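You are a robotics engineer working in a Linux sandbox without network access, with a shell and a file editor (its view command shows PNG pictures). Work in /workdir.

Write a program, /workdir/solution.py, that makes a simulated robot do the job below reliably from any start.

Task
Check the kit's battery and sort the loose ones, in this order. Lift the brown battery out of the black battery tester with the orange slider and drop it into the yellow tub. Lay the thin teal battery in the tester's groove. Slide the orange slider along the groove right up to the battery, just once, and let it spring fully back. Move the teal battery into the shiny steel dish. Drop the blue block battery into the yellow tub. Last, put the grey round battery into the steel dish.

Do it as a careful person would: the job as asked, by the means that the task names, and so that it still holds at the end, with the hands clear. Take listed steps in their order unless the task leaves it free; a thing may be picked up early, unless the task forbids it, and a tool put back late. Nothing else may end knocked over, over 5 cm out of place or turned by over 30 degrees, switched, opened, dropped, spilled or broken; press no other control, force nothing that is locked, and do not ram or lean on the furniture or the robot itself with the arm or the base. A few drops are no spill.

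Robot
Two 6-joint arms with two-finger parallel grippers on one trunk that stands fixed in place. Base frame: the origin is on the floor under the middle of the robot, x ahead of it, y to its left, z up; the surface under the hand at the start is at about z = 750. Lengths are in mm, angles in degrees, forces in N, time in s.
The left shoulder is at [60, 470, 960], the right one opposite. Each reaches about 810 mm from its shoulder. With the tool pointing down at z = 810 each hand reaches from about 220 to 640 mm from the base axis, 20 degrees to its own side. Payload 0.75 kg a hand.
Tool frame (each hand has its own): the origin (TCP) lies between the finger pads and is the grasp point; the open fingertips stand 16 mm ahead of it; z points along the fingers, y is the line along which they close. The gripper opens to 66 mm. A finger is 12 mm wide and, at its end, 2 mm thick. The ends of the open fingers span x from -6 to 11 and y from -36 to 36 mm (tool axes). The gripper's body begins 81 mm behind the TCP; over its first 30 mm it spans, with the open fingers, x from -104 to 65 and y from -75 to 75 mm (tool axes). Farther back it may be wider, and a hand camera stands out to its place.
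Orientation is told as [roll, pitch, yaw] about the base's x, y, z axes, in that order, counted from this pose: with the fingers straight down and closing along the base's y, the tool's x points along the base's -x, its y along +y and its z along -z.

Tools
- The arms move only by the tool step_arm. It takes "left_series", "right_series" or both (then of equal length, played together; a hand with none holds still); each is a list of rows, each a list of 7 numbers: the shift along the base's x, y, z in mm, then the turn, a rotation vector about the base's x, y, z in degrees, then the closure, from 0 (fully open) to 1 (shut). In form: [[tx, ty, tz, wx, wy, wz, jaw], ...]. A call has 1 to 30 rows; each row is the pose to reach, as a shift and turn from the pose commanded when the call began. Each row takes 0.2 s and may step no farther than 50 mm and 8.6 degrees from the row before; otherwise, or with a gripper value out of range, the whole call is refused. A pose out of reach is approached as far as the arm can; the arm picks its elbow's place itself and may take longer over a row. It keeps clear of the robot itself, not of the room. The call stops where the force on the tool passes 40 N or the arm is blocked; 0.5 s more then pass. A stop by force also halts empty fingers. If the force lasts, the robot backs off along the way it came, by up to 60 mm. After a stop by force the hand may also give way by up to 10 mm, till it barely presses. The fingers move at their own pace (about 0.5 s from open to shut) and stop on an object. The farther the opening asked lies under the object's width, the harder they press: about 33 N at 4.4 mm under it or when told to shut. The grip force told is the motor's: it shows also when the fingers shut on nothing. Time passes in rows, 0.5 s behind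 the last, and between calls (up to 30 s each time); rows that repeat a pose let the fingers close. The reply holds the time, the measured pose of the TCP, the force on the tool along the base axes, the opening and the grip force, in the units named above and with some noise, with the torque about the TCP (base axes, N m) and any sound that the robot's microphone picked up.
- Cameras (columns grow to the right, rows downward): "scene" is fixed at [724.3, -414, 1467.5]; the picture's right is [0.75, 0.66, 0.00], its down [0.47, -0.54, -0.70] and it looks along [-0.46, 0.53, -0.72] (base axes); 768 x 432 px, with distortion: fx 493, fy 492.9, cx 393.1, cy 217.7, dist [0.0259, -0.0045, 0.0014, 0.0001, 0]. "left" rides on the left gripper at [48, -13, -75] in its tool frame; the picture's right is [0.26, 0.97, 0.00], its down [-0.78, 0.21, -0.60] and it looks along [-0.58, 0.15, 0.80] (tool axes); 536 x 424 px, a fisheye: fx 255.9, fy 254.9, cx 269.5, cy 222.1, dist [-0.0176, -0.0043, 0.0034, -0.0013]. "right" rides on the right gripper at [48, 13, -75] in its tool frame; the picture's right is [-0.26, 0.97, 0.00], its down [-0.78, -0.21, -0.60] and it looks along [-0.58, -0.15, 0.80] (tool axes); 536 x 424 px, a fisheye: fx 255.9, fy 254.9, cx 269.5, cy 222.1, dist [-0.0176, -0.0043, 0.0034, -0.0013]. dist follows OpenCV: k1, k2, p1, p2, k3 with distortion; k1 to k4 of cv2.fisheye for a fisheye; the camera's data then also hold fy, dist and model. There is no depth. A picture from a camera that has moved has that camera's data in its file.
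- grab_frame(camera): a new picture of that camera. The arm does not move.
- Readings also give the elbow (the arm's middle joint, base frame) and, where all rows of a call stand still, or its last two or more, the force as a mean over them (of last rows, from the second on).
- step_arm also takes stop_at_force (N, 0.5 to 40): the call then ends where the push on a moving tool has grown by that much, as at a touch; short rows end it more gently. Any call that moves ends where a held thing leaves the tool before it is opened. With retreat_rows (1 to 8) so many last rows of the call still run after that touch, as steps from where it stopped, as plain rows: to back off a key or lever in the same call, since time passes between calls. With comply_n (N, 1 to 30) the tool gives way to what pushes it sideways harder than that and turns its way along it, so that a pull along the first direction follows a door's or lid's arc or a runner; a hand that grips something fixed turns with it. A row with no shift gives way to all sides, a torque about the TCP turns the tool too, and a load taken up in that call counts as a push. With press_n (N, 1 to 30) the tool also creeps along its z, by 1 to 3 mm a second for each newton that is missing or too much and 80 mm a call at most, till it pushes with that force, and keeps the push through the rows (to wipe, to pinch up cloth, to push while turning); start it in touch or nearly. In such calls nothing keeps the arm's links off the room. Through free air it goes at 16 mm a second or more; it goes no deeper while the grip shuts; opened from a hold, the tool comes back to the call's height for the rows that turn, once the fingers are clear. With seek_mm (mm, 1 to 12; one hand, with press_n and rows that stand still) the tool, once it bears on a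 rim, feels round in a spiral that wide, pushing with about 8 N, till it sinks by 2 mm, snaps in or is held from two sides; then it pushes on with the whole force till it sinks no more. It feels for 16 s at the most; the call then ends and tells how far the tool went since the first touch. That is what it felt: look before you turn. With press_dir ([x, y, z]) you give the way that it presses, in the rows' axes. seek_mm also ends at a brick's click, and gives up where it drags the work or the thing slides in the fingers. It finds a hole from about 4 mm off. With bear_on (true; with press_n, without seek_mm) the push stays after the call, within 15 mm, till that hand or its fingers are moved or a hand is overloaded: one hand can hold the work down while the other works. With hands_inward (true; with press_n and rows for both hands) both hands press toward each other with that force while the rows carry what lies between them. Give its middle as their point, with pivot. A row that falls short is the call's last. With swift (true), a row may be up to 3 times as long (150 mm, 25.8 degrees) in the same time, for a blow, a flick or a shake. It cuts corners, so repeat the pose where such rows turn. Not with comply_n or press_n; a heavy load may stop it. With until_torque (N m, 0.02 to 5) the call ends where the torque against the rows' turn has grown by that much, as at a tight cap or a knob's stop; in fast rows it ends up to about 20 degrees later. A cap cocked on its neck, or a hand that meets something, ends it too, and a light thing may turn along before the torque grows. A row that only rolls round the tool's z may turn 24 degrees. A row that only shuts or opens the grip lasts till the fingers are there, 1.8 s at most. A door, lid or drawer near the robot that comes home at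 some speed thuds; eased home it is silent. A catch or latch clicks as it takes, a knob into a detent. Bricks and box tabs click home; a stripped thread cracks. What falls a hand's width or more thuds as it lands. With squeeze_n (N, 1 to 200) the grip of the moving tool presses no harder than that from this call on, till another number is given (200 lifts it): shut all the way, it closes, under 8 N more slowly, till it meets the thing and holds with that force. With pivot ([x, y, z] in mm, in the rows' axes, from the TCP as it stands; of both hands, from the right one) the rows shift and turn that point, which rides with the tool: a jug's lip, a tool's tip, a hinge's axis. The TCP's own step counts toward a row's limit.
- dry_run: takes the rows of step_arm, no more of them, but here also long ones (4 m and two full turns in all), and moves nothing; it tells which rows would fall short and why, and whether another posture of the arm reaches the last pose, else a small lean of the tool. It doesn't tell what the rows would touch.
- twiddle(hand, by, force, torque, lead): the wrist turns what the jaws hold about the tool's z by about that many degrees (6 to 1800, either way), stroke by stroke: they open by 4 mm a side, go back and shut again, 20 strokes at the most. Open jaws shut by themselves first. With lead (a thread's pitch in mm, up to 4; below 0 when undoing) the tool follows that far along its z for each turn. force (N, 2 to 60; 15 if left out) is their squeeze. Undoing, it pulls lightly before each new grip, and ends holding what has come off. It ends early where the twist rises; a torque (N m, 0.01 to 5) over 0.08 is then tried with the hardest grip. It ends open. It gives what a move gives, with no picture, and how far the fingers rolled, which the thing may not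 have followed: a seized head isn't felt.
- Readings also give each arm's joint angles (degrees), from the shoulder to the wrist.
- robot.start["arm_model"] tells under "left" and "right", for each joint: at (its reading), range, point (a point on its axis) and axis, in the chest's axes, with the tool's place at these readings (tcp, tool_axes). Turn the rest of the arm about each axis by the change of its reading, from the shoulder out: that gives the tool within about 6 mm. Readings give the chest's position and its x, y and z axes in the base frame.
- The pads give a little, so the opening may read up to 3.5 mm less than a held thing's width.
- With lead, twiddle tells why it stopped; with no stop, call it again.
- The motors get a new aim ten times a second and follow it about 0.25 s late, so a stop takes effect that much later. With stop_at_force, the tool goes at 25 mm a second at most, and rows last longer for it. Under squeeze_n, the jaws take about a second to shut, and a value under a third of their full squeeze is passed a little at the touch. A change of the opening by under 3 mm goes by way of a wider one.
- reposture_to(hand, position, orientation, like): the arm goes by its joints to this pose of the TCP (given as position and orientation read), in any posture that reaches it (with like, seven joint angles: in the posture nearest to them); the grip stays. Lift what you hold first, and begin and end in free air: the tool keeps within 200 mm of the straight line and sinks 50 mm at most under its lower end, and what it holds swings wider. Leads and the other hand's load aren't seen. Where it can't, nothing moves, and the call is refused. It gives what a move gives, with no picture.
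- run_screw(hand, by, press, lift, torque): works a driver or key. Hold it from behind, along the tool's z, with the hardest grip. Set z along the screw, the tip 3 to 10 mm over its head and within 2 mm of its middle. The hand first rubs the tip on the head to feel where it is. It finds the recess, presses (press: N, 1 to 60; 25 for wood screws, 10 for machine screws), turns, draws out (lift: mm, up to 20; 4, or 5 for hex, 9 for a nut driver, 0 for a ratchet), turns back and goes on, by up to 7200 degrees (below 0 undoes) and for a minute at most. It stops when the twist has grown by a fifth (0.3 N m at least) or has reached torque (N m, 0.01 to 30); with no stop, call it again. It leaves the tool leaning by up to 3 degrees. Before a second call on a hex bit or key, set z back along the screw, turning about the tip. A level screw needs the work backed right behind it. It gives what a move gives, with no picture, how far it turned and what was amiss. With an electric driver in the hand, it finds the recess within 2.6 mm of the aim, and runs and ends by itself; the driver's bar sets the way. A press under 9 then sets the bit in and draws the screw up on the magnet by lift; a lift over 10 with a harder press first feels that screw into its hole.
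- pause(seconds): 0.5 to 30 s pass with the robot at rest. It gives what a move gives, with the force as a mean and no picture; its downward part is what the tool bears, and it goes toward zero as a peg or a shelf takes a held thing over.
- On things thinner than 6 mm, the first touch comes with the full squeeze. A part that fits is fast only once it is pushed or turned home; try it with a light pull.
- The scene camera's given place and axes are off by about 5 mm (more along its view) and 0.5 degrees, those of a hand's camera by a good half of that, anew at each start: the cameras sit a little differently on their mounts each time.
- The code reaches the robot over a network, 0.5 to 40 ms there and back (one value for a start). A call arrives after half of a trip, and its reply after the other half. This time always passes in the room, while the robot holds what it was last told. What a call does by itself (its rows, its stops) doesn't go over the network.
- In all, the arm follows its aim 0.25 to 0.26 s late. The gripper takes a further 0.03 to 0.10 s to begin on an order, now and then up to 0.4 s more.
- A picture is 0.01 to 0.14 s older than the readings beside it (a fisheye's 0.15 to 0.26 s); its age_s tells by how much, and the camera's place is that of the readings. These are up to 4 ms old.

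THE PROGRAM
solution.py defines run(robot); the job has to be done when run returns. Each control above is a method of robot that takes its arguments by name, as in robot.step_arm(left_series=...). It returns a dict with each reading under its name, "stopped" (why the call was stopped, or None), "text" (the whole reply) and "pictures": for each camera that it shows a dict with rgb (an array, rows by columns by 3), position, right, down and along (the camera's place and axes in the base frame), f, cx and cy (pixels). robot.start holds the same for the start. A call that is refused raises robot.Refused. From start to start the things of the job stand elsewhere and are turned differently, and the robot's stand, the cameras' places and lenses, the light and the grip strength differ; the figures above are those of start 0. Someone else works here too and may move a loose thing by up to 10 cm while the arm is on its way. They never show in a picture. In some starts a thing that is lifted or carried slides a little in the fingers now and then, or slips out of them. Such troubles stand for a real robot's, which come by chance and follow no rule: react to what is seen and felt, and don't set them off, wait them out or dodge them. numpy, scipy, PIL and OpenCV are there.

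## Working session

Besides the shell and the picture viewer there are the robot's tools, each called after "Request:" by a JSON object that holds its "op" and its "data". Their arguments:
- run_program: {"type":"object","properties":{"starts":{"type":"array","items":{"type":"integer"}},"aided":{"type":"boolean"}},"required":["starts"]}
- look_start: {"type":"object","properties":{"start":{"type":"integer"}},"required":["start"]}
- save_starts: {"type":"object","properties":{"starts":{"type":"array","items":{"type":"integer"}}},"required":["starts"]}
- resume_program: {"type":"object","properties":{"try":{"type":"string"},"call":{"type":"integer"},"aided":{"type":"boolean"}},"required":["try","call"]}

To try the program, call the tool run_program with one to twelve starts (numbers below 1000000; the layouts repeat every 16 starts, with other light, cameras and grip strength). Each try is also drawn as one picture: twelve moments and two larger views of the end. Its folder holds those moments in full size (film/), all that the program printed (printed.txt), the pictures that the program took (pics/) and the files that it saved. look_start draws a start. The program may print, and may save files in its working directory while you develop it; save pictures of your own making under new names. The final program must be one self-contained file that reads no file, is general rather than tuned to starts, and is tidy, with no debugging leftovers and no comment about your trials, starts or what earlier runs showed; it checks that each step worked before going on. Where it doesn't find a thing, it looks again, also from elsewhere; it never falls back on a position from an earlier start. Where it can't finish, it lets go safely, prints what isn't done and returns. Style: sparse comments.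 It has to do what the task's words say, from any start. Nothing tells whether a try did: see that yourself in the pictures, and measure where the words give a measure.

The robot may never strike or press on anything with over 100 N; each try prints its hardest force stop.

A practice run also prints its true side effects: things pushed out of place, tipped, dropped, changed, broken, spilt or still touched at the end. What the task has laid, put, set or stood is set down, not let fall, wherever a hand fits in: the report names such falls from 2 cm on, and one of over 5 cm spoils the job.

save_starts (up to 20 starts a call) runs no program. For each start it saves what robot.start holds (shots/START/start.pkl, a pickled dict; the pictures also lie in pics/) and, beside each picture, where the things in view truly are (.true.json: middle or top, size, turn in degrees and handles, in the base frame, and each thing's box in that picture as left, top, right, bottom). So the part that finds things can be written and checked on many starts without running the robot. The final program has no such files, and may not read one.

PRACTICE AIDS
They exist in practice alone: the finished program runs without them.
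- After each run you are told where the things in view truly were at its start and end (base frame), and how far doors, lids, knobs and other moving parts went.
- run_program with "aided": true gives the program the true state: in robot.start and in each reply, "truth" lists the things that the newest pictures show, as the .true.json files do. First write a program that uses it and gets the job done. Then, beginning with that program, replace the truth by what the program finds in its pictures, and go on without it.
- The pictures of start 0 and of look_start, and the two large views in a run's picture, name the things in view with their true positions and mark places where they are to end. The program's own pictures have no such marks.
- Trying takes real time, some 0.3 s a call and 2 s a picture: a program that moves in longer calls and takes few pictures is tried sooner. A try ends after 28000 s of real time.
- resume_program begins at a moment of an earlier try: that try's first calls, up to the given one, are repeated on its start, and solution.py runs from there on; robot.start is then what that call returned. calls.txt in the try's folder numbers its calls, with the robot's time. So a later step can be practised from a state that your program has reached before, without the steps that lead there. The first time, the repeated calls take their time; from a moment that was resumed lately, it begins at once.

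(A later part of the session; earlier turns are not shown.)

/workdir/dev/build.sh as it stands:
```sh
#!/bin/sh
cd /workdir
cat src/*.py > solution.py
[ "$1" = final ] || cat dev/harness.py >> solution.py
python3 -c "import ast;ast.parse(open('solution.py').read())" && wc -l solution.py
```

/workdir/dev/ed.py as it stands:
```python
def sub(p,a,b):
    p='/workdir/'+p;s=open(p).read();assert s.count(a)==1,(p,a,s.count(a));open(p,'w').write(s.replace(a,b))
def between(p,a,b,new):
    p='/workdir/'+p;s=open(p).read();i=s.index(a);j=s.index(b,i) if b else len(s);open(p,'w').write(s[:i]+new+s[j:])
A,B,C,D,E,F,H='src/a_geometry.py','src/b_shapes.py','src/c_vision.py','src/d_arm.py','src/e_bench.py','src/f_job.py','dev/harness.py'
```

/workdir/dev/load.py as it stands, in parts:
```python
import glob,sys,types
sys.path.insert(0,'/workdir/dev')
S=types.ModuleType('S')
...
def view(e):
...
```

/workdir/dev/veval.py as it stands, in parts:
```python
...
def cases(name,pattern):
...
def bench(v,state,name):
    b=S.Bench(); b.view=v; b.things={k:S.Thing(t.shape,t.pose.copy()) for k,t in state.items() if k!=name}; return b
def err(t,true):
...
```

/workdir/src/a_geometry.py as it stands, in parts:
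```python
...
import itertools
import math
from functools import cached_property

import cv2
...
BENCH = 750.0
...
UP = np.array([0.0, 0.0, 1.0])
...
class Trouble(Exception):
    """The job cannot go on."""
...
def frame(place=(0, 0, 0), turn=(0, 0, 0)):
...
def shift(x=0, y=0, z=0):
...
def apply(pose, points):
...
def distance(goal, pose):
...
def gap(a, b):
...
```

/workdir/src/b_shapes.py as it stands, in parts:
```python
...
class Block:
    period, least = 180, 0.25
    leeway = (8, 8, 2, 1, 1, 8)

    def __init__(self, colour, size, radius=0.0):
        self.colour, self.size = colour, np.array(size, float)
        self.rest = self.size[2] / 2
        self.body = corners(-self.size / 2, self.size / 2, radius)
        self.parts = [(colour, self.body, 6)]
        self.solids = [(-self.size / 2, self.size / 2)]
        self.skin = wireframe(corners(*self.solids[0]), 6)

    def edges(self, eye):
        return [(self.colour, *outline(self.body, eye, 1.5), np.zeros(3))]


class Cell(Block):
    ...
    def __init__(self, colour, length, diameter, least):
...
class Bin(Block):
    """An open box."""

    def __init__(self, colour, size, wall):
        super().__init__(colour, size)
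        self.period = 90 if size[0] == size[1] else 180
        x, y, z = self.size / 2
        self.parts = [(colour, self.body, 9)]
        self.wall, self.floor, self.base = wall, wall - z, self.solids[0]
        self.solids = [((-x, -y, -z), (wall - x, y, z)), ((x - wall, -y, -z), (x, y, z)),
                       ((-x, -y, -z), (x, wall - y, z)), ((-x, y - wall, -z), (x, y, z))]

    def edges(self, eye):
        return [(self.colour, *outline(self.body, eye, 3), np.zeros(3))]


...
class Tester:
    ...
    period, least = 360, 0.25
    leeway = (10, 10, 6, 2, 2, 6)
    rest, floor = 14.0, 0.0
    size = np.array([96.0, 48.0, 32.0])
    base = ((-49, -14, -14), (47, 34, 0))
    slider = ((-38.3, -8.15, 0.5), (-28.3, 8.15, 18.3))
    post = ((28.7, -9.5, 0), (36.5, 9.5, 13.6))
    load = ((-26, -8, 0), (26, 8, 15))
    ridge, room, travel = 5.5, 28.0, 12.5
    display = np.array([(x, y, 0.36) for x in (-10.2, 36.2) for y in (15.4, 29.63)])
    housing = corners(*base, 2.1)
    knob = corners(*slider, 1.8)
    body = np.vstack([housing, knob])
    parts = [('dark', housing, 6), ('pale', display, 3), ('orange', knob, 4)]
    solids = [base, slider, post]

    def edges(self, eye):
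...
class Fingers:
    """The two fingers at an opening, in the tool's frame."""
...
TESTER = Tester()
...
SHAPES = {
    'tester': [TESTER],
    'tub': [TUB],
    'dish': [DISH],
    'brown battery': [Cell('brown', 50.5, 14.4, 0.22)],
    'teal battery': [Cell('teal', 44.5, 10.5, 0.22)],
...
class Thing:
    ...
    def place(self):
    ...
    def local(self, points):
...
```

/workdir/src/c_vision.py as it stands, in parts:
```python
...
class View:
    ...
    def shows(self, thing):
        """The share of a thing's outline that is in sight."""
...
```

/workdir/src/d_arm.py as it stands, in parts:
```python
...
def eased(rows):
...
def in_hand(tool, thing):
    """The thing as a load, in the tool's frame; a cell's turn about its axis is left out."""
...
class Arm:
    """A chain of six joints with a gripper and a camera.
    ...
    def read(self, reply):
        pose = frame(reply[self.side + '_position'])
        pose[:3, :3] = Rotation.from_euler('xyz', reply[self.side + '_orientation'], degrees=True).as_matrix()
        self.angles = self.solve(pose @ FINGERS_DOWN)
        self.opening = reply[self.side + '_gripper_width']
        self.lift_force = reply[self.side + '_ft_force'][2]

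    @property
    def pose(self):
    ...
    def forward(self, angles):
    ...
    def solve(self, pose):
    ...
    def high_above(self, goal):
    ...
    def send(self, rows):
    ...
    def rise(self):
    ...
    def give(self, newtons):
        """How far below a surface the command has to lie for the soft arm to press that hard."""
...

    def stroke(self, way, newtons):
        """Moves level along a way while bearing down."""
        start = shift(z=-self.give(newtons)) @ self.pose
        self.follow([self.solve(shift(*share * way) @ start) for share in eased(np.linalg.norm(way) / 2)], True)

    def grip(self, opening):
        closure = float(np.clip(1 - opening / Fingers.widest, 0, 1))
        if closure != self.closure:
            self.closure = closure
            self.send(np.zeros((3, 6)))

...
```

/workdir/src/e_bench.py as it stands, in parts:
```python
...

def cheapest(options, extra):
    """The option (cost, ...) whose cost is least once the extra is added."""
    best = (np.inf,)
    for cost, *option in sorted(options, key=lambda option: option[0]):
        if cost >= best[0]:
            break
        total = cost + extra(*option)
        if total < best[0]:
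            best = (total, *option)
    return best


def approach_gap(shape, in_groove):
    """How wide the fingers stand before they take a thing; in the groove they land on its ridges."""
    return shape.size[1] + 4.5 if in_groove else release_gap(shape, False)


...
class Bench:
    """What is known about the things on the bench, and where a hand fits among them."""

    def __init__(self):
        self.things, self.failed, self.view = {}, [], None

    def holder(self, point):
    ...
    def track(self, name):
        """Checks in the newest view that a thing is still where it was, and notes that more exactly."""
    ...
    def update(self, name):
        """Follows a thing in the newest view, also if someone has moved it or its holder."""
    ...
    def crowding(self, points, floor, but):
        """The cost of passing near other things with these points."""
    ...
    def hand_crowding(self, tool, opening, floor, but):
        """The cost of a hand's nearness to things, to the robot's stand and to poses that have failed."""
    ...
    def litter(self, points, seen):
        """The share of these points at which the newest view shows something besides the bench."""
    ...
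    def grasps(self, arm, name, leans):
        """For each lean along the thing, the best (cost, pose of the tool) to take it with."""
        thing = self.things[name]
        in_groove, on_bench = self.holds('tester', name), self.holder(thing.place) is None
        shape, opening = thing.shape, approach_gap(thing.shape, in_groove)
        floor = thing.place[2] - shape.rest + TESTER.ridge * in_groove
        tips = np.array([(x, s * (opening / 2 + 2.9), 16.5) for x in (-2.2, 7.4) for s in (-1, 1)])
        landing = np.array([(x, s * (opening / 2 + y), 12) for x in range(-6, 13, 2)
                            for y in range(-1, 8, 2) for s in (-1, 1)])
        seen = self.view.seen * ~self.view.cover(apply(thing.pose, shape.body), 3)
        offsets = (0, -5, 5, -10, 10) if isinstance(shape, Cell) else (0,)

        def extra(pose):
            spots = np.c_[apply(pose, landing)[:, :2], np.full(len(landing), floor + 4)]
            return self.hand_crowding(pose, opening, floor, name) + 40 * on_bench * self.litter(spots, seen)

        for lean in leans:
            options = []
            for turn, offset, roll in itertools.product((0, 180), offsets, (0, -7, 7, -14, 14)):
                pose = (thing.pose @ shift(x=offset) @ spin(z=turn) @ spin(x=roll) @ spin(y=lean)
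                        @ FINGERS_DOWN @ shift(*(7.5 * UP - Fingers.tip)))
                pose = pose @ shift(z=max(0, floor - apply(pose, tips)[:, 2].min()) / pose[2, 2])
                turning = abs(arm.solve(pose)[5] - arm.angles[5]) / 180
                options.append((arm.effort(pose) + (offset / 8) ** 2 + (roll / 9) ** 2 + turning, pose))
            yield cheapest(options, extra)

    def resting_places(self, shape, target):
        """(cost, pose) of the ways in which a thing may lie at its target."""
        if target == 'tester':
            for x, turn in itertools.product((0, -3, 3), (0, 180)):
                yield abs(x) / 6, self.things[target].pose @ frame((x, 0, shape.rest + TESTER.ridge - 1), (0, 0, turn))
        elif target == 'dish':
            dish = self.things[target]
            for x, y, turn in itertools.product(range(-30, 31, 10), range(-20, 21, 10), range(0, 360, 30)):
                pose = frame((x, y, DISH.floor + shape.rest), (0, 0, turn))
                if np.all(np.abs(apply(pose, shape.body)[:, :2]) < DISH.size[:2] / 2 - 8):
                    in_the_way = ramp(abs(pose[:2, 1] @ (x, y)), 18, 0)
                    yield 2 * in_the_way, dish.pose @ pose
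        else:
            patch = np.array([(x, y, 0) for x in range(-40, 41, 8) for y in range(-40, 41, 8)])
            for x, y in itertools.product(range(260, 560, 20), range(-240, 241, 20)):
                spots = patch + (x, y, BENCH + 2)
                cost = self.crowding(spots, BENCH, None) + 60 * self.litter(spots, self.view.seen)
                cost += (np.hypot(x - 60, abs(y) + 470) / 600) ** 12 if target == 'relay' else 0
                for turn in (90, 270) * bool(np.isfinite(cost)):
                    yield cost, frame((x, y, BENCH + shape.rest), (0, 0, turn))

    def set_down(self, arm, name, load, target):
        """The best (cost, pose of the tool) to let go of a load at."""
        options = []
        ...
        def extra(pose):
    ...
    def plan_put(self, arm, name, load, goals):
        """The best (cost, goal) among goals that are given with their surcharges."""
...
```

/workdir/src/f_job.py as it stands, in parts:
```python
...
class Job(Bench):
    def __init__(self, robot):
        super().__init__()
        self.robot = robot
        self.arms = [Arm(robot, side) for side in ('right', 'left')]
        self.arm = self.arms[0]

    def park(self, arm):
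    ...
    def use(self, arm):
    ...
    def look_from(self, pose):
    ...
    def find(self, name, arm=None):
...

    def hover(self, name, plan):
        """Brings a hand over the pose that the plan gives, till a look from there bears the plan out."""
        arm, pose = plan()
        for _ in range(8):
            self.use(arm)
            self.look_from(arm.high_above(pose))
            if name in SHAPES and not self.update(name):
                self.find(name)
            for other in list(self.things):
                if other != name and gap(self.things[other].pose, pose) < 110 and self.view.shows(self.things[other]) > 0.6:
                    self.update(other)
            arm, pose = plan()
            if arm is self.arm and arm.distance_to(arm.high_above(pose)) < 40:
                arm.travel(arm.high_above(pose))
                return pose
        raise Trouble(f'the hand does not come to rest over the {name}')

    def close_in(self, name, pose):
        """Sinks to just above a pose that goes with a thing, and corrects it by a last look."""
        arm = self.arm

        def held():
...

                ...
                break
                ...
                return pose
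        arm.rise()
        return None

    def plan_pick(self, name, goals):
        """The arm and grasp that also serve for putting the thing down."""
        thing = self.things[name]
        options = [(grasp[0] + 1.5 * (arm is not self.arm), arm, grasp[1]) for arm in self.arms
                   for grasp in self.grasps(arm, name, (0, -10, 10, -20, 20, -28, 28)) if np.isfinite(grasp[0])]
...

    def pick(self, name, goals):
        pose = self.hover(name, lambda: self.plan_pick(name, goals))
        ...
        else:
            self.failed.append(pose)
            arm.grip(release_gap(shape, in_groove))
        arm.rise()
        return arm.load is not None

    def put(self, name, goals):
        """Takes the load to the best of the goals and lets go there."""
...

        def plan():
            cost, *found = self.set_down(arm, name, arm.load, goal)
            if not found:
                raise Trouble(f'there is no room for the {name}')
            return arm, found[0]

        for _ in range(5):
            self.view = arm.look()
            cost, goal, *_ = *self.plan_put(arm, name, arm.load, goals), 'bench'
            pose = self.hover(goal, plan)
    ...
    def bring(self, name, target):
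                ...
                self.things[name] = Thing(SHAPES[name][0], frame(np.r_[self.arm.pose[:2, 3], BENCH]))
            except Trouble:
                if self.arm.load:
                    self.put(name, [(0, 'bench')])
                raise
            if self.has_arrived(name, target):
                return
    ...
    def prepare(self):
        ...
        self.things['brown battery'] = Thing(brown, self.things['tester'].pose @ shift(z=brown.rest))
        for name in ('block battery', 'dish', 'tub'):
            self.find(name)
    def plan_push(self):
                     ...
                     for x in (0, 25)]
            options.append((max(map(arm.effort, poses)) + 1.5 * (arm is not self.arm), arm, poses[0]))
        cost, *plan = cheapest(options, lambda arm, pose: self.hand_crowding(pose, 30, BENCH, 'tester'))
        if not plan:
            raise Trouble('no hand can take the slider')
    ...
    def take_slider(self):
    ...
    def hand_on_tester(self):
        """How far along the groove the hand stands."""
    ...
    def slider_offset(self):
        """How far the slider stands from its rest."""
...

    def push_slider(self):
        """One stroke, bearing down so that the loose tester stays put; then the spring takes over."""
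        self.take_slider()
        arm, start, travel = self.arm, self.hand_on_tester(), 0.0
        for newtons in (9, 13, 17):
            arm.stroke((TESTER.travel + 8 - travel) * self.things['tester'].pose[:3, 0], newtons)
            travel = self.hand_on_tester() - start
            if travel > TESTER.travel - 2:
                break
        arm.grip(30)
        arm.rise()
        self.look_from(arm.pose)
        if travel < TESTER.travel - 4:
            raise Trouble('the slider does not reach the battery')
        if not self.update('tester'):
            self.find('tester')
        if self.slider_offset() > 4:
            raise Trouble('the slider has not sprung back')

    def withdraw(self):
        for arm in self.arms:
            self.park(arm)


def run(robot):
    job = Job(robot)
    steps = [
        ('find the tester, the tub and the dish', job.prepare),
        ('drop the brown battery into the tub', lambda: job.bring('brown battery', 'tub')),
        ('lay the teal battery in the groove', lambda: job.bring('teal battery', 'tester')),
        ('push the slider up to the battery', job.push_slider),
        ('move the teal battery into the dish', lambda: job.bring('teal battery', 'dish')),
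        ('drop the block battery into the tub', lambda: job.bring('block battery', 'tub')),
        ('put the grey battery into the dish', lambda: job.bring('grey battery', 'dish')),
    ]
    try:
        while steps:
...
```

View /tmp/a.png

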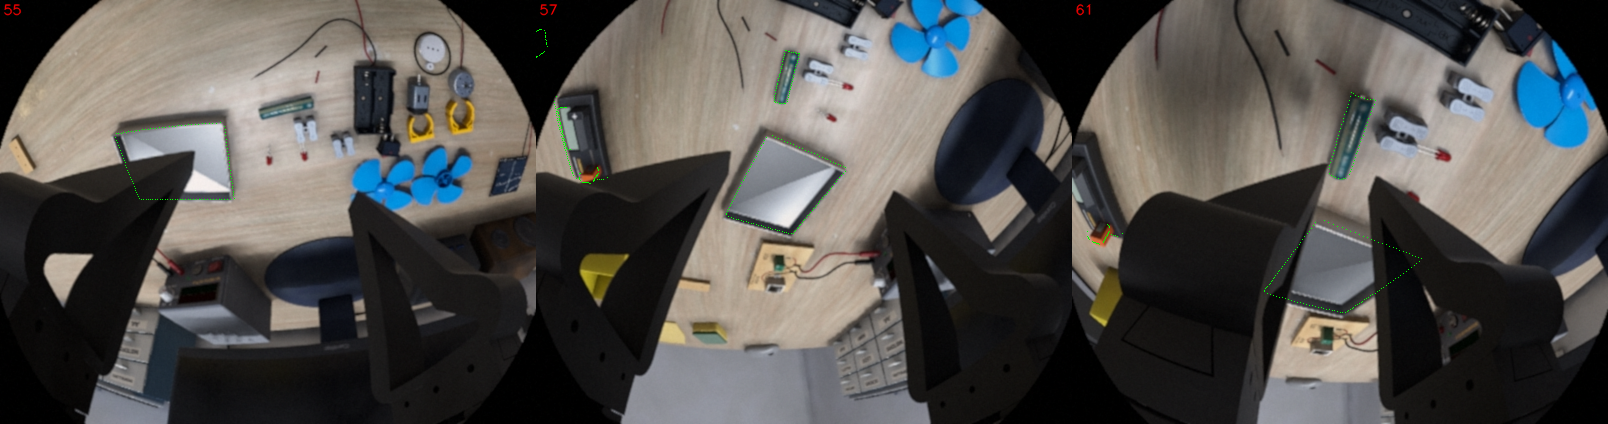

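```bash
cd /workdir; cat > /tmp/e.py <<'EOF'
import sys; sys.path.insert(0,'/workdir/dev')
from ed import *
sub(B,"    period, least = 180, 0.25\n    leeway = (8, 8, 2, 1, 1, 8)","    period, least = 180, 0.22\n    leeway = (8, 8, 2, 1, 1, 8)")
sub(B,'''    """An open box."""
''','''    """An open box."""
    least = 0.28
''')
# arm
between(D,'    def stroke(self','    def grip(self','''    def push(self, way, opening=None):
        """Shifts the command as it stands, so that a push that has built up lasts."""
        command = self.solve(shift(*way) @ self.forward(self.angles + self.lead))
        if opening is not None:
            self.closure = 1 - opening / Fingers.widest
        self.send(np.outer(eased(np.linalg.norm(way) / 2.5), np.r_[way, 0, 0, 0]))
        self.lead = command - self.angles

''')
sub(D,"        self.lift_force = reply[self.side + '_ft_force'][2]\n","        self.lift_force = reply[self.side + '_ft_force'][2]\n        self.clicked = 'click' in str(reply.get('heard'))\n")
# bench
between(E,'def cheapest(','def approach_gap','''def cheapest(options, extra):
    """Of the pairs (cost, option), the one that costs least once the extra is added."""
    best = (np.inf, None)
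    for cost, option in sorted(options, key=lambda pair: pair[0]):
        if cost >= best[0]:
            break
        total = cost + extra(option)
        if total < best[0]:
            best = (total, option)
    return best


''')
sub(E,'''for x in range(-6, 13, 2)
                            for y in range(-1, 8, 2) for s in (-1, 1)])''','''for x in range(-9, 16, 2)
                            for y in range(-1, 12, 2) for s in (-1, 1)])''')
sub(E,"+ 40 * on_bench","+ 60 * on_bench")
sub(E,'''                cost = self.crowding(spots, BENCH, None) + 60 * self.litter(spots, self.view.seen)
                cost += (np.hypot(x - 60, abs(y) + 470) / 600) ** 12 if target == 'relay' else 0
                for turn in (90, 270) * bool(np.isfinite(cost)):
                    yield cost, frame((x, y, BENCH + shape.rest), (0, 0, turn))
''','''                cost = self.crowding(spots, BENCH, None) + 60 * self.litter(spots, self.view.seen)
                if target == 'relay':
                    cost += max(np.linalg.norm(arm.shoulder[:2] - (x, y)) / 600 for arm in self.arms) ** 12
                if np.isfinite(cost):
                    for turn in (90, 270):
                        yield cost, frame((x, y, BENCH + shape.rest), (0, 0, turn))
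''')
sub(E,'''    def __init__(self):
        self.things, self.failed, self.view = {}, [], None
''','''    def __init__(self, arms):
        self.arms, self.things, self.failed, self.view = arms, {}, [], None
''')
# job
sub(F,'''        super().__init__()
        self.robot = robot
        self.arms = [Arm(robot, side) for side in ('right', 'left')]
        self.arm = self.arms[0]
''','''        super().__init__([Arm(robot, side) for side in ('left', 'right')])
        self.robot, self.arm = robot, self.arms[0]
''')
between(F,'    def hover(self','    def close_in(','''    def hover(self, name, plan):
        """Brings a hand over the pose that the plan gives, till a fresh look bears the plan out."""
        arm, pose = plan()
        for _ in range(8):
            self.use(arm)
            self.look_from(arm.high_above(pose))
            if name in SHAPES and not self.update(name):
                self.find(name)
            for other, thing in list(self.things.items()):
                if other != name and gap(thing.pose, pose) < 110 and self.view.shows(thing) > 0.6:
                    self.update(other)
            planned_arm, planned_pose = arm, pose
            arm, pose = plan()
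            if arm is planned_arm and distance(pose, planned_pose) < 35:
                self.use(arm)
                arm.travel(arm.high_above(pose))
                return pose
        raise Trouble(f'the hand does not come to rest over the {name}')

''')
sub(F,'''        arm.rise()
        return None

    def plan_pick''','''        self.failed.append(pose)
        arm.rise()
        return None

    def plan_pick''')
between(F,'        options = [(grasp[0] + 1.5','    def pick(','''        options = [(cost + 1.5 * (arm is not self.arm), (arm, pose)) for arm in self.arms
                   for cost, pose in self.grasps(arm, name, (0, -10, 10, -20, 20, -28, 28))]
        _, plan = cheapest(options, lambda plan: self.plan_put(plan[0], name, in_hand(plan[1], thing), goals)[0])
        if plan is None:
            raise Trouble(f'no hand can take the {name}')
        return plan

''')
sub(F,'''            cost, *found = self.set_down(arm, name, arm.load, goal)
            if not found:
                raise Trouble(f'there is no room for the {name}')
            return arm, found[0]
''','''            _, pose = self.set_down(arm, name, arm.load, goal)
            if pose is None:
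                raise Trouble(f'there is no room for the {name}')
            return arm, pose
''')
sub(F,"cost, goal, *_ = *self.plan_put(arm, name, arm.load, goals), 'bench'","goal = self.plan_put(arm, name, arm.load, goals)[1] or 'bench'")
sub(F,'''            except Trouble:
                if self.arm.load:
                    self.put(name, [(0, 'bench')])
                raise
''','')
sub(F,"('block battery', 'dish', 'tub')","('tub', 'dish', 'block battery')")
sub(F,'''self.arm), arm, poses[0]))
        cost, *plan = cheapest(options, lambda arm, pose: self.hand_crowding(pose, 30, BENCH, 'tester'))
        if not plan:''','''self.arm), (arm, poses[0])))
        _, plan = cheapest(options, lambda plan: self.hand_crowding(plan[1], 30, BENCH, 'tester'))
        if plan is None:''')
between(F,'    def push_slider(self','def run(robot','''    def push_slider(self):
        """One stroke, bearing down so that the loose tester stays put; then the spring takes over."""
        self.take_slider()
        arm, way = self.arm, self.things['tester'].pose[:3, 0]
        start, travel, clicked, down = self.hand_on_tester(), 0.0, False, 0.0
        for newtons in (14, 4, 4):
            down += arm.give(newtons)
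            arm.push(-arm.give(newtons) * UP)
            arm.push((TESTER.travel + 10 - travel) * way)
            clicked |= arm.clicked
            travel = self.hand_on_tester() - start
            # Once the slider has clicked and come back, more would be a second push.
            if travel > TESTER.travel - 1.5 or clicked and travel < TESTER.click:
                break
        arm.push(down * UP, opening=30)
        arm.rise()
        self.look_from(arm.pose)
        if not clicked and travel < TESTER.click:
            raise Trouble('the slider does not reach the battery')
        if not self.update('tester'):
            self.find('tester')
        if self.slider_offset() > 4:
            raise Trouble('the slider has not sprung back')

    def withdraw(self):
        """Sets down what a hand may still hold, and takes both hands away."""
        for arm in sorted(self.arms, key=lambda arm: arm.load is None):
            with suppress(Trouble, Slipped, self.robot.Refused):
                if arm.load:
                    self.use(arm)
                    self.put(next(name for name in SHAPES if arm.load.shape in SHAPES[name]), [(0, 'bench')])
            with suppress(Trouble, Slipped, self.robot.Refused):
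                self.park(arm)


''')
sub(B,"ridge, room, travel = 5.5, 28.0, 12.5","ridge, room, click, travel = 5.5, 28.0, 8.5, 12.5")
sub(A,"import math\n","import math\nfrom contextlib import suppress\n")
EOF
python3 /tmp/e.py; sed -i 's/S.Bench()/S.Bench([])/' dev/*.py; dev/build.sh; cat > dev/lit.py <<'EOF'
from veval import *
import pickle
st=pickle.load(open('/workdir/shots/11/start.pkl','rb'))
class R: start=st
arms=[S.Arm(R,s) for s in ('left','right')]
for r,e,state,dist,ang in cases('teal battery','014*,015*,018*'):
    t=state['teal battery']
    if t.place[2]>756 or e['n']>70 or 'teal battery' not in e['things'] or dist<150 or e['side']!='left': continue
    b=S.Bench(arms); b.view=view(e); b.things={k:S.Thing(S.SHAPES[k][i],p) for k,(i,p) in e['things'].items()}
    if not b.track('teal battery'): continue
    t=b.things['teal battery']
    print(r,e['n'],[(round(c,1),None if p is None else round(t.local(S.apply(p,S.Fingers.tip))[0]*np.sign(t.pose[1,0]))) for c,p in b.grasps(arms[0],'teal battery',(0,10,-10))])
EOF
python3 dev/lit.py
```

```text
1514 solution.py
014s0 64 [(np.float64(6.3), -10), (np.float64(5.1), -11), (np.float64(4.9), -11)]
014s1 59 [(np.float64(5.3), -10), (np.float64(4.9), -11), (np.float64(4.6), -11)]
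015s0 62 [(np.float64(6.2), -10), (np.float64(5.1), -11), (np.float64(4.8), -11)]
015s2 54 [(np.float64(2.6), -5), (np.float64(2.4), -6), (np.float64(2.2), -6)]
015s3 60 [(np.float64(5.9), -10), (np.float64(5.2), -11), (np.float64(5.0), -11)]
015s5 59 [(np.float64(6.6), -10), (np.float64(5.1), -11), (np.float64(4.9), -11)]
015s6 59 [(np.float64(6.6), -10), (np.float64(5.6), -11), (np.float64(5.4), -11)]
018s10 60 [(np.float64(5.1), -10), (np.float64(4.7), -11), (np.float64(4.4), -11)]
018s11 57 [(np.float64(4.1), -10), (np.float64(3.9), -11), (np.float64(3.8), -11)]
018s3 60 [(np.float64(6.1), -10), (np.float64(5.2), -11), (np.float64(4.9), -11)]
018s7 60 [(np.float64(6.7), -10), (np.float64(5.3), -11), (np.float64(5.1), -11)]
018s9 59 [(np.float64(5.2), -10), (np.float64(4.2), -11), (np.float64(3.7), -11)]
```

Request:
{"op": "run_program", "data": {"starts": [11,10,8,13,14,15], "aided": true}}

```text
start 11: the program ran to its end; ended at 312 s after 187 calls; force stops 0; side effects: none; picture: runs/020_start11/film.png
truly, at the start (base frame, mm): double-a battery middle [370.0, 111.0, 771.0], turned -90.0 degrees; spent battery tub middle [345.0, -80.0, 785.0], turned -90.0 degrees; triple-a battery middle [549.0, 174.0, 755.0], turned -90.0 degrees; tester groove top [370.0, 111.0, 764.0], turned -90.0 degrees; tester slider middle [370.0, 78.0, 773.0], slid to -0.0 (shut 0.0, open 14.0); steel parts dish middle [569.0, 59.0, 758.0], turned 74.0 degrees; block battery middle [307.0, 214.0, 774.0], turned 102.0 degrees; rechargeable battery middle [351.0, 249.0, 757.0], turned 103.0 degrees; double-a battery middle [325.0, -80.0, 760.0], turned -82.0 degrees; triple-a battery middle [348.0, -83.0, 758.0], turned -99.0 degrees; triple-a battery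 middle [368.0, -74.0, 758.0], turned -86.0 degrees; red motor lead middle [501.0, 341.0, 751.0]; black motor lead middle [501.0, 335.0, 751.0]; large pulley middle [515.0, 306.0, 751.0], turned -103.0 degrees; round motor middle [546.0, 334.0, 756.0], turned -90.0 degrees; drive belt middle [520.0, 306.0, 751.0]
truly, at the end (base frame, mm): double-a battery middle [327.0, -72.0, 760.0], turned -81.0 degrees; spent battery tub middle [345.0, -80.0, 785.0], turned -90.0 degrees; triple-a battery middle [567.0, 81.0, 757.0], turned -15.0 degrees; tester groove top [372.0, 108.0, 764.0], turned -89.0 degrees; tester slider middle [372.0, 75.0, 773.0], slid to -0.0 (shut 0.0, open 14.0); steel parts dish middle [570.0, 58.0, 758.0], turned 74.0 degrees; block battery middle [344.0, -78.0, 770.0], turned 94.0 degrees; rechargeable battery middle [570.0, 40.0, 759.0], turned 134.0 degrees; microfibre cloth middle [292.0, -482.0, 753.0], its own corners [[189.0, -375.0, 753.0], [183.0, -579.0, 753.0], [389.0, -586.0, 753.0], [395.0, -381.0, 754.0]], 100% lying open; sponge middle [480.0, -410.0, 766.0]; red motor lead middle [501.0, 341.0, 751.0]; black motor lead middle [501.0, 335.0, 751.0]; large pulley middle [515.0, 306.0, 751.0], turned -103.0 degrees; drive belt middle [520.0, 306.0, 751.0]; round motor middle [546.0, 334.0, 756.0], turned -90.0 degrees; red holder lead middle [476.0, 236.0, 751.0]
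truly, parts that move: tester slider slides from 0 (shut) to 14 (open) mm: -0 at the start, -0 to 12.7 on the way, -0 at the end; connector lever seven turns from 0 (shut) to 16 (open) degrees: -0 at the start, -0 to -0 on the way, -0 at the end; connector lever five turns from 0 (shut) to 16 (open) degrees: -0 at the start, -0 to -0 on the way, -0 at the end; holder second spring slides from 0 (shut) to 9 (open) mm: -0 at the start, -0 to -0 on the way, -0 at the end; connector lever eight turns from 0 (shut) to 16 (open) degrees: -0 at the start, -0 to -0 on the way, -0 at the end; round motor shaft turns from 0 (shut) to 360 (open) degrees: -0 at the start, -0 to -0 on the way, -0 at the end; sprung jaw slides from 0 (shut) to 3 (open) mm: -0 at the start, -0 to -0 on the way, -0 at the end; connector lever six turns from 0 (shut) to 16 (open) degrees: -0 at the start, -0 to -0 on the way, -0 at the end

start 10: the program ran to its end; ended at 337 s after 189 calls; force stops 0; side effects: none; picture: runs/020_start10/film.png
truly, at the start (base frame, mm): double-a battery middle [370.0, 61.0, 771.0], turned -90.0 degrees; spent battery tub middle [345.0, -130.0, 785.0], turned -90.0 degrees; triple-a battery middle [549.0, 124.0, 755.0], turned -90.0 degrees; tester groove top [370.0, 61.0, 764.0], turned -90.0 degrees; tester slider middle [370.0, 28.0, 773.0], slid to -0.0 (shut 0.0, open 14.0); steel parts dish middle [527.0, -1.0, 758.0], turned -91.0 degrees; block battery middle [288.0, 175.0, 774.0], turned -19.0 degrees; rechargeable battery middle [341.0, 313.0, 757.0], turned -169.0 degrees; double-a battery middle [325.0, -130.0, 760.0], turned -82.0 degrees; triple-a battery middle [348.0, -133.0, 758.0], turned -99.0 degrees; triple-a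 battery middle [368.0, -124.0, 758.0], turned -86.0 degrees; battery tester middle [360.0, 60.0, 764.0], turned -90.0 degrees; drilled plywood offcut middle [465.0, -212.0, 754.0], turned -8.0 degrees; red holder lead middle [476.0, 186.0, 751.0]; black motor lead middle [501.0, 285.0, 751.0]; large pulley middle [515.0, 256.0, 751.0], turned -103.0 degrees
truly, at the end (base frame, mm): double-a battery middle [329.0, -120.0, 760.0], turned -96.0 degrees; spent battery tub middle [345.0, -130.0, 785.0], turned -90.0 degrees; triple-a battery middle [533.0, 16.0, 757.0], turned -31.0 degrees; tester groove top [374.0, 58.0, 764.0], turned -91.0 degrees; tester slider middle [373.0, 24.0, 773.0], slid to -0.0 (shut 0.0, open 14.0); steel parts dish middle [531.0, -2.0, 758.0], turned -91.0 degrees; block battery middle [350.0, -129.0, 761.0], turned 171.0 degrees; rechargeable battery middle [528.0, -25.0, 759.0], turned -30.0 degrees; microfibre cloth middle [292.0, -532.0, 753.0], its own corners [[189.0, -425.0, 753.0], [183.0, -629.0, 753.0], [389.0, -636.0, 753.0], [395.0, -431.0, 754.0]], 100% lying open; sponge middle [480.0, -460.0, 766.0]; dynamo crank middle [457.0, 687.0, 818.0], turned to 0.0 degrees (shut 0.0, open 360.0); propeller middle [589.0, 571.0, 810.0], turned -82.0 degrees; black motor lead middle [501.0, 285.0, 751.0]; hand dynamo middle [460.0, 720.0, 773.0], turned -95.0 degrees; fan switch middle [613.0, 477.0, 776.0], turned to -14.0 degrees (shut -14.0, open 14.0); black panel lead middle [586.0, 405.0, 751.0]
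truly, parts that move: tester slider slides from 0 (shut) to 14 (open) mm: -0 at the start, -0 to 12.7 on the way, -0 at the end; connector lever seven turns from 0 (shut) to 16 (open) degrees: -0 at the start, -0 to -0 on the way, -0 at the end; connector lever five turns from 0 (shut) to 16 (open) degrees: -0 at the start, -0 to -0 on the way, -0 at the end; holder second spring slides from 0 (shut) to 9 (open) mm: -0 at the start, -0 to -0 on the way, -0 at the end; dynamo crank turns from 0 (shut) to 360 (open) degrees: 0 at the start, 0 to 0 on the way, 0 at the end; fan switch turns from -14 (shut) to 14 (open) degrees: -14 at the start, -14 to -14 on the way, -14 at the end; connector lever eight turns from 0 (shut) to 16 (open) degrees: -0 at the start, -0 to -0 on the way, -0 at the end; sprung jaw slides from 0 (shut) to 3 (open) mm: -0 at the start, -0 to -0 on the way, -0 at the end

start 8: the program ran to its end; ended at 354 s after 210 calls; force stops 0; side effects: none; picture: runs/020_start8/film.png
truly, at the start (base frame, mm): double-a battery middle [420.0, 111.0, 771.0], turned -90.0 degrees; spent battery tub middle [395.0, -80.0, 785.0], turned -90.0 degrees; triple-a battery middle [599.0, 174.0, 755.0], turned -90.0 degrees; tester groove top [420.0, 111.0, 764.0], turned -90.0 degrees; tester slider middle [420.0, 78.0, 773.0], slid to -0.0 (shut 0.0, open 14.0); steel parts dish middle [587.0, 49.0, 758.0], turned -153.0 degrees; block battery middle [307.0, 224.0, 774.0], turned 73.0 degrees; rechargeable battery middle [406.0, 366.0, 757.0], turned 12.0 degrees; double-a battery middle [375.0, -80.0, 760.0], turned -82.0 degrees; triple-a battery middle [398.0, -83.0, 758.0], turned -99.0 degrees; triple-a battery middle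 [418.0, -74.0, 758.0], turned -86.0 degrees; battery tester middle [410.0, 110.0, 764.0], turned -90.0 degrees; drilled plywood offcut middle [515.0, -162.0, 754.0], turned -8.0 degrees; black motor lead middle [551.0, 335.0, 751.0]; red motor lead middle [552.0, 341.0, 751.0]; red holder lead middle [526.0, 236.0, 751.0]
truly, at the end (base frame, mm): double-a battery middle [377.0, -75.0, 760.0], turned -94.0 degrees; spent battery tub middle [395.0, -81.0, 785.0], turned -90.0 degrees; triple-a battery middle [565.0, 46.0, 757.0], turned -63.0 degrees; tester groove top [432.0, 105.0, 764.0], turned -90.0 degrees; tester slider middle [432.0, 71.0, 773.0], slid to -0.0 (shut 0.0, open 14.0); steel parts dish middle [585.0, 46.0, 758.0], turned -153.0 degrees; block battery middle [394.0, -99.0, 766.0], turned -125.0 degrees; rechargeable battery middle [608.0, 55.0, 759.0], turned -63.0 degrees; microfibre cloth middle [342.0, -482.0, 753.0], its own corners [[239.0, -375.0, 753.0], [233.0, -579.0, 753.0], [439.0, -586.0, 753.0], [445.0, -381.0, 754.0]], 100% lying open; sponge middle [530.0, -410.0, 766.0]; red motor lead middle [552.0, 341.0, 751.0]; black motor lead middle [551.0, 335.0, 751.0]; large pulley middle [565.0, 306.0, 751.0], turned -103.0 degrees; drive belt middle [570.0, 306.0, 751.0]; red holder lead middle [526.0, 236.0, 751.0]; small pulley middle [581.0, 301.0, 752.0], turned -103.0 degrees
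truly, parts that move: tester slider slides from 0 (shut) to 14 (open) mm: -0 at the start, -0 to 12.7 on the way, -0 at the end; connector lever five turns from 0 (shut) to 16 (open) degrees: -0 at the start, -0 to -0 on the way, -0 at the end; connector lever eight turns from 0 (shut) to 16 (open) degrees: -0 at the start, -0 to -0 on the way, -0 at the end; connector lever seven turns from 0 (shut) to 16 (open) degrees: -0 at the start, -0 to -0 on the way, -0 at the end; sprung jaw slides from 0 (shut) to 3 (open) mm: -0 at the start, -0 to -0 on the way, -0 at the end; connector lever six turns from 0 (shut) to 16 (open) degrees: -0 at the start, -0 to -0 on the way, -0 at the end; connector lever three turns from 0 (shut) to 16 (open) degrees: -0 at the start, -0 to -0 on the way, -0 at the end; connector lever one turns from 0 (shut) to 16 (open) degrees: -0 at the start, -0 to -0 on the way, -0 at the end

start 13: the program ran to its end; ended at 297 s after 182 calls; force stops 0; side effects: none; picture: runs/020_start13/film.png
truly, at the start (base frame, mm): double-a battery middle [370.0, 111.0, 771.0], turned -90.0 degrees; spent battery tub middle [345.0, -80.0, 785.0], turned -90.0 degrees; triple-a battery middle [549.0, 174.0, 755.0], turned -90.0 degrees; tester groove top [370.0, 111.0, 764.0], turned -90.0 degrees; tester slider middle [370.0, 78.0, 773.0], slid to -0.0 (shut 0.0, open 14.0); steel parts dish middle [509.0, 54.0, 758.0], turned -109.0 degrees; block battery middle [285.0, 200.0, 774.0], turned -90.0 degrees; rechargeable battery middle [369.0, 235.0, 757.0], turned 15.0 degrees; double-a battery middle [325.0, -80.0, 760.0], turned -82.0 degrees; triple-a battery middle [348.0, -83.0, 758.0], turned -99.0 degrees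; triple-a battery middle [368.0, -74.0, 758.0], turned -86.0 degrees; battery tester middle [360.0, 110.0, 764.0], turned -90.0 degrees; red holder lead middle [476.0, 236.0, 751.0]; black holder lead middle [505.0, 214.0, 751.0]; large pulley middle [515.0, 306.0, 751.0], turned -103.0 degrees; black motor lead middle [501.0, 335.0, 751.0]
truly, at the end (base frame, mm): double-a battery middle [327.0, -78.0, 760.0], turned -81.0 degrees; spent battery tub middle [345.0, -79.0, 785.0], turned -89.0 degrees; triple-a battery middle [511.0, 73.0, 757.0], turned -18.0 degrees; tester groove top [373.0, 107.0, 764.0], turned -90.0 degrees; tester slider middle [373.0, 74.0, 773.0], slid to -0.0 (shut 0.0, open 14.0); steel parts dish middle [512.0, 53.0, 758.0], turned -109.0 degrees; block battery middle [365.0, -61.0, 776.0], turned 24.0 degrees; rechargeable battery middle [509.0, 28.0, 759.0], turned 11.0 degrees; microfibre cloth middle [292.0, -482.0, 753.0], its own corners [[189.0, -375.0, 753.0], [183.0, -579.0, 753.0], [389.0, -586.0, 753.0], [395.0, -381.0, 754.0]], 100% lying open; sponge middle [480.0, -410.0, 766.0]; red motor lead middle [502.0, 341.0, 751.0]; black motor lead middle [501.0, 335.0, 751.0]; dynamo crank middle [457.0, 737.0, 818.0], turned to 0.0 degrees (shut 0.0, open 360.0); large pulley middle [515.0, 306.0, 751.0], turned -103.0 degrees; drive belt middle [520.0, 306.0, 751.0]; round motor middle [546.0, 333.0, 756.0], turned -90.0 degrees
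truly, parts that move: tester slider slides from 0 (shut) to 14 (open) mm: -0 at the start, -0 to 12.7 on the way, -0 at the end; holder second spring slides from 0 (shut) to 9 (open) mm: -0 at the start, -0 to -0 on the way, -0 at the end; connector lever seven turns from 0 (shut) to 16 (open) degrees: -0 at the start, -0 to -0 on the way, -0 at the end; connector lever five turns from 0 (shut) to 16 (open) degrees: -0 at the start, -0 to -0 on the way, -0 at the end; connector lever eight turns from 0 (shut) to 16 (open) degrees: -0 at the start, -0 to -0 on the way, -0 at the end; dynamo crank turns from 0 (shut) to 360 (open) degrees: 0 at the start, 0 to 0 on the way, 0 at the end; sprung jaw slides from 0 (shut) to 3 (open) mm: -0 at the start, -0 to -0 on the way, -0 at the end; connector lever six turns from 0 (shut) to 16 (open) degrees: -0 at the start, -0 to -0 on the way, -0 at the end

start 14: the program ran to its end; ended at 285 s after 175 calls; force stops 0; side effects: none; picture: runs/020_start14/film.png
truly, at the start (base frame, mm): double-a battery middle [370.0, 111.0, 771.0], turned -90.0 degrees; spent battery tub middle [345.0, -80.0, 785.0], turned -90.0 degrees; triple-a battery middle [549.0, 174.0, 755.0], turned -90.0 degrees; tester groove top [370.0, 111.0, 764.0], turned -90.0 degrees; tester slider middle [370.0, 78.0, 773.0], slid to -0.0 (shut 0.0, open 14.0); steel parts dish middle [478.0, 49.0, 758.0], turned 71.0 degrees; block battery middle [257.0, 216.0, 774.0], turned -58.0 degrees; rechargeable battery middle [365.0, 352.0, 757.0], turned -76.0 degrees; double-a battery middle [325.0, -80.0, 760.0], turned -82.0 degrees; triple-a battery middle [348.0, -83.0, 758.0], turned -99.0 degrees; triple-a battery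 middle [368.0, -74.0, 758.0], turned -86.0 degrees; battery tester middle [360.0, 110.0, 764.0], turned -90.0 degrees; black motor lead middle [501.0, 335.0, 751.0]; red holder lead middle [476.0, 236.0, 751.0]; large pulley middle [515.0, 306.0, 751.0], turned -103.0 degrees; drive belt middle [520.0, 306.0, 751.0]
truly, at the end (base frame, mm): double-a battery middle [323.0, -78.0, 760.0], turned -90.0 degrees; spent battery tub middle [345.0, -80.0, 785.0], turned -90.0 degrees; triple-a battery middle [485.0, 66.0, 757.0], turned -49.0 degrees; tester groove top [380.0, 106.0, 764.0], turned -89.0 degrees; tester slider middle [381.0, 73.0, 773.0], slid to -0.0 (shut 0.0, open 14.0); steel parts dish middle [478.0, 48.0, 758.0], turned 71.0 degrees; block battery middle [342.0, -63.0, 766.0], turned 124.0 degrees; rechargeable battery middle [465.0, 31.0, 759.0], turned -79.0 degrees; microfibre cloth middle [292.0, -482.0, 753.0], its own corners [[189.0, -375.0, 753.0], [183.0, -579.0, 753.0], [389.0, -586.0, 753.0], [395.0, -381.0, 754.0]], 100% lying open; sponge middle [480.0, -410.0, 766.0]; black motor lead middle [501.0, 335.0, 751.0]; large pulley middle [515.0, 306.0, 751.0], turned -103.0 degrees; drive belt middle [520.0, 306.0, 751.0]; round motor middle [546.0, 333.0, 756.0], turned -90.0 degrees; black panel lead middle [586.0, 455.0, 751.0]; red holder lead middle [476.0, 236.0, 751.0]
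truly, parts that move: tester slider slides from 0 (shut) to 14 (open) mm: -0 at the start, -0 to 12.6 on the way, -0 at the end; connector lever seven turns from 0 (shut) to 16 (open) degrees: -0 at the start, -0 to -0 on the way, -0 at the end; holder second spring slides from 0 (shut) to 9 (open) mm: -0 at the start, -0 to -0 on the way, -0 at the end; connector lever five turns from 0 (shut) to 16 (open) degrees: -0 at the start, -0 to -0 on the way, -0 at the end; connector lever eight turns from 0 (shut) to 16 (open) degrees: -0 at the start, -0 to -0 on the way, -0 at the end; sprung jaw slides from 0 (shut) to 3 (open) mm: -0 at the start, -0 to -0 on the way, -0 at the end; dynamo crank turns from 0 (shut) to 360 (open) degrees: 0 at the start, 0 to 0 on the way, 0 at the end; holder first spring slides from 0 (shut) to 9 (open) mm: -0 at the start, -0 to -0 on the way, -0 at the end

start 15: the program ran to its end; ended at 393 s after 245 calls; force stops 0; side effects: none; picture: runs/020_start15/film.png
truly, at the start (base frame, mm): double-a battery middle [370.0, 111.0, 771.0], turned -90.0 degrees; spent battery tub middle [345.0, -80.0, 785.0], turned -90.0 degrees; triple-a battery middle [549.0, 174.0, 755.0], turned -90.0 degrees; tester groove top [370.0, 111.0, 764.0], turned -90.0 degrees; tester slider middle [370.0, 78.0, 773.0], slid to -0.0 (shut 0.0, open 14.0); steel parts dish middle [492.0, 45.0, 758.0], turned 82.0 degrees; block battery middle [272.0, 208.0, 774.0], turned -95.0 degrees; rechargeable battery middle [373.0, 228.0, 757.0], turned -63.0 degrees; double-a battery middle [325.0, -80.0, 760.0], turned -82.0 degrees; triple-a battery middle [368.0, -74.0, 758.0], turned -86.0 degrees; triple-a battery middle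 [348.0, -83.0, 758.0], turned -99.0 degrees; battery tester middle [360.0, 110.0, 764.0], turned -90.0 degrees; drilled plywood offcut middle [465.0, -162.0, 754.0], turned -8.0 degrees; red holder lead middle [476.0, 236.0, 751.0]; test jig middle [595.0, -95.0, 764.0], turned -94.0 degrees; sprung jaw middle [601.0, -124.0, 767.0], slid to -0.0 (shut 0.0, open 3.0)
truly, at the end (base frame, mm): double-a battery middle [334.0, -79.0, 760.0], turned -78.0 degrees; spent battery tub middle [345.0, -80.0, 785.0], turned -90.0 degrees; triple-a battery middle [496.0, 62.0, 757.0], turned -38.0 degrees; tester groove top [380.0, 106.0, 764.0], turned -88.0 degrees; tester slider middle [381.0, 73.0, 773.0], slid to -0.0 (shut 0.0, open 14.0); steel parts dish middle [494.0, 42.0, 758.0], turned 82.0 degrees; block battery middle [272.0, 208.0, 774.0], turned -95.0 degrees; rechargeable battery middle [373.0, 228.0, 757.0], turned -63.0 degrees; microfibre cloth middle [292.0, -482.0, 753.0], its own corners [[189.0, -375.0, 753.0], [183.0, -579.0, 753.0], [389.0, -586.0, 753.0], [395.0, -381.0, 754.0]], 100% lying open; sponge middle [480.0, -410.0, 766.0]; red motor lead middle [502.0, 341.0, 751.0]; black motor lead middle [501.0, 335.0, 751.0]; large pulley middle [515.0, 306.0, 751.0], turned -103.0 degrees; drive belt middle [520.0, 306.0, 751.0]; round motor middle [546.0, 333.0, 756.0], turned -90.0 degrees; fan switch middle [613.0, 527.0, 776.0], turned to -14.0 degrees (shut -14.0, open 14.0)
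truly, parts that move: tester slider slides from 0 (shut) to 14 (open) mm: -0 at the start, -0 to 12.7 on the way, -0 at the end; sprung jaw slides from 0 (shut) to 3 (open) mm: -0 at the start, -0 to -0 on the way, -0 at the end; connector lever seven turns from 0 (shut) to 16 (open) degrees: -0 at the start, -0 to -0 on the way, -0 at the end; connector lever five turns from 0 (shut) to 16 (open) degrees: -0 at the start, -0 to -0 on the way, -0 at the end; round motor shaft turns from 0 (shut) to 360 (open) degrees: -0 at the start, -0 to -0 on the way, -0 at the end; holder second spring slides from 0 (shut) to 9 (open) mm: -0 at the start, -0 to -0 on the way, -0 at the end; connector lever eight turns from 0 (shut) to 16 (open) degrees: -0 at the start, -0 to -0 on the way, -0 at the end; dynamo crank turns from 0 (shut) to 360 (open) degrees: 0 at the start, 0 to 0 on the way, 0 at the end
Stopped: the block battery does not get to the tub. Not done: drop the block battery into the tub; put the grey battery into the dish.
```

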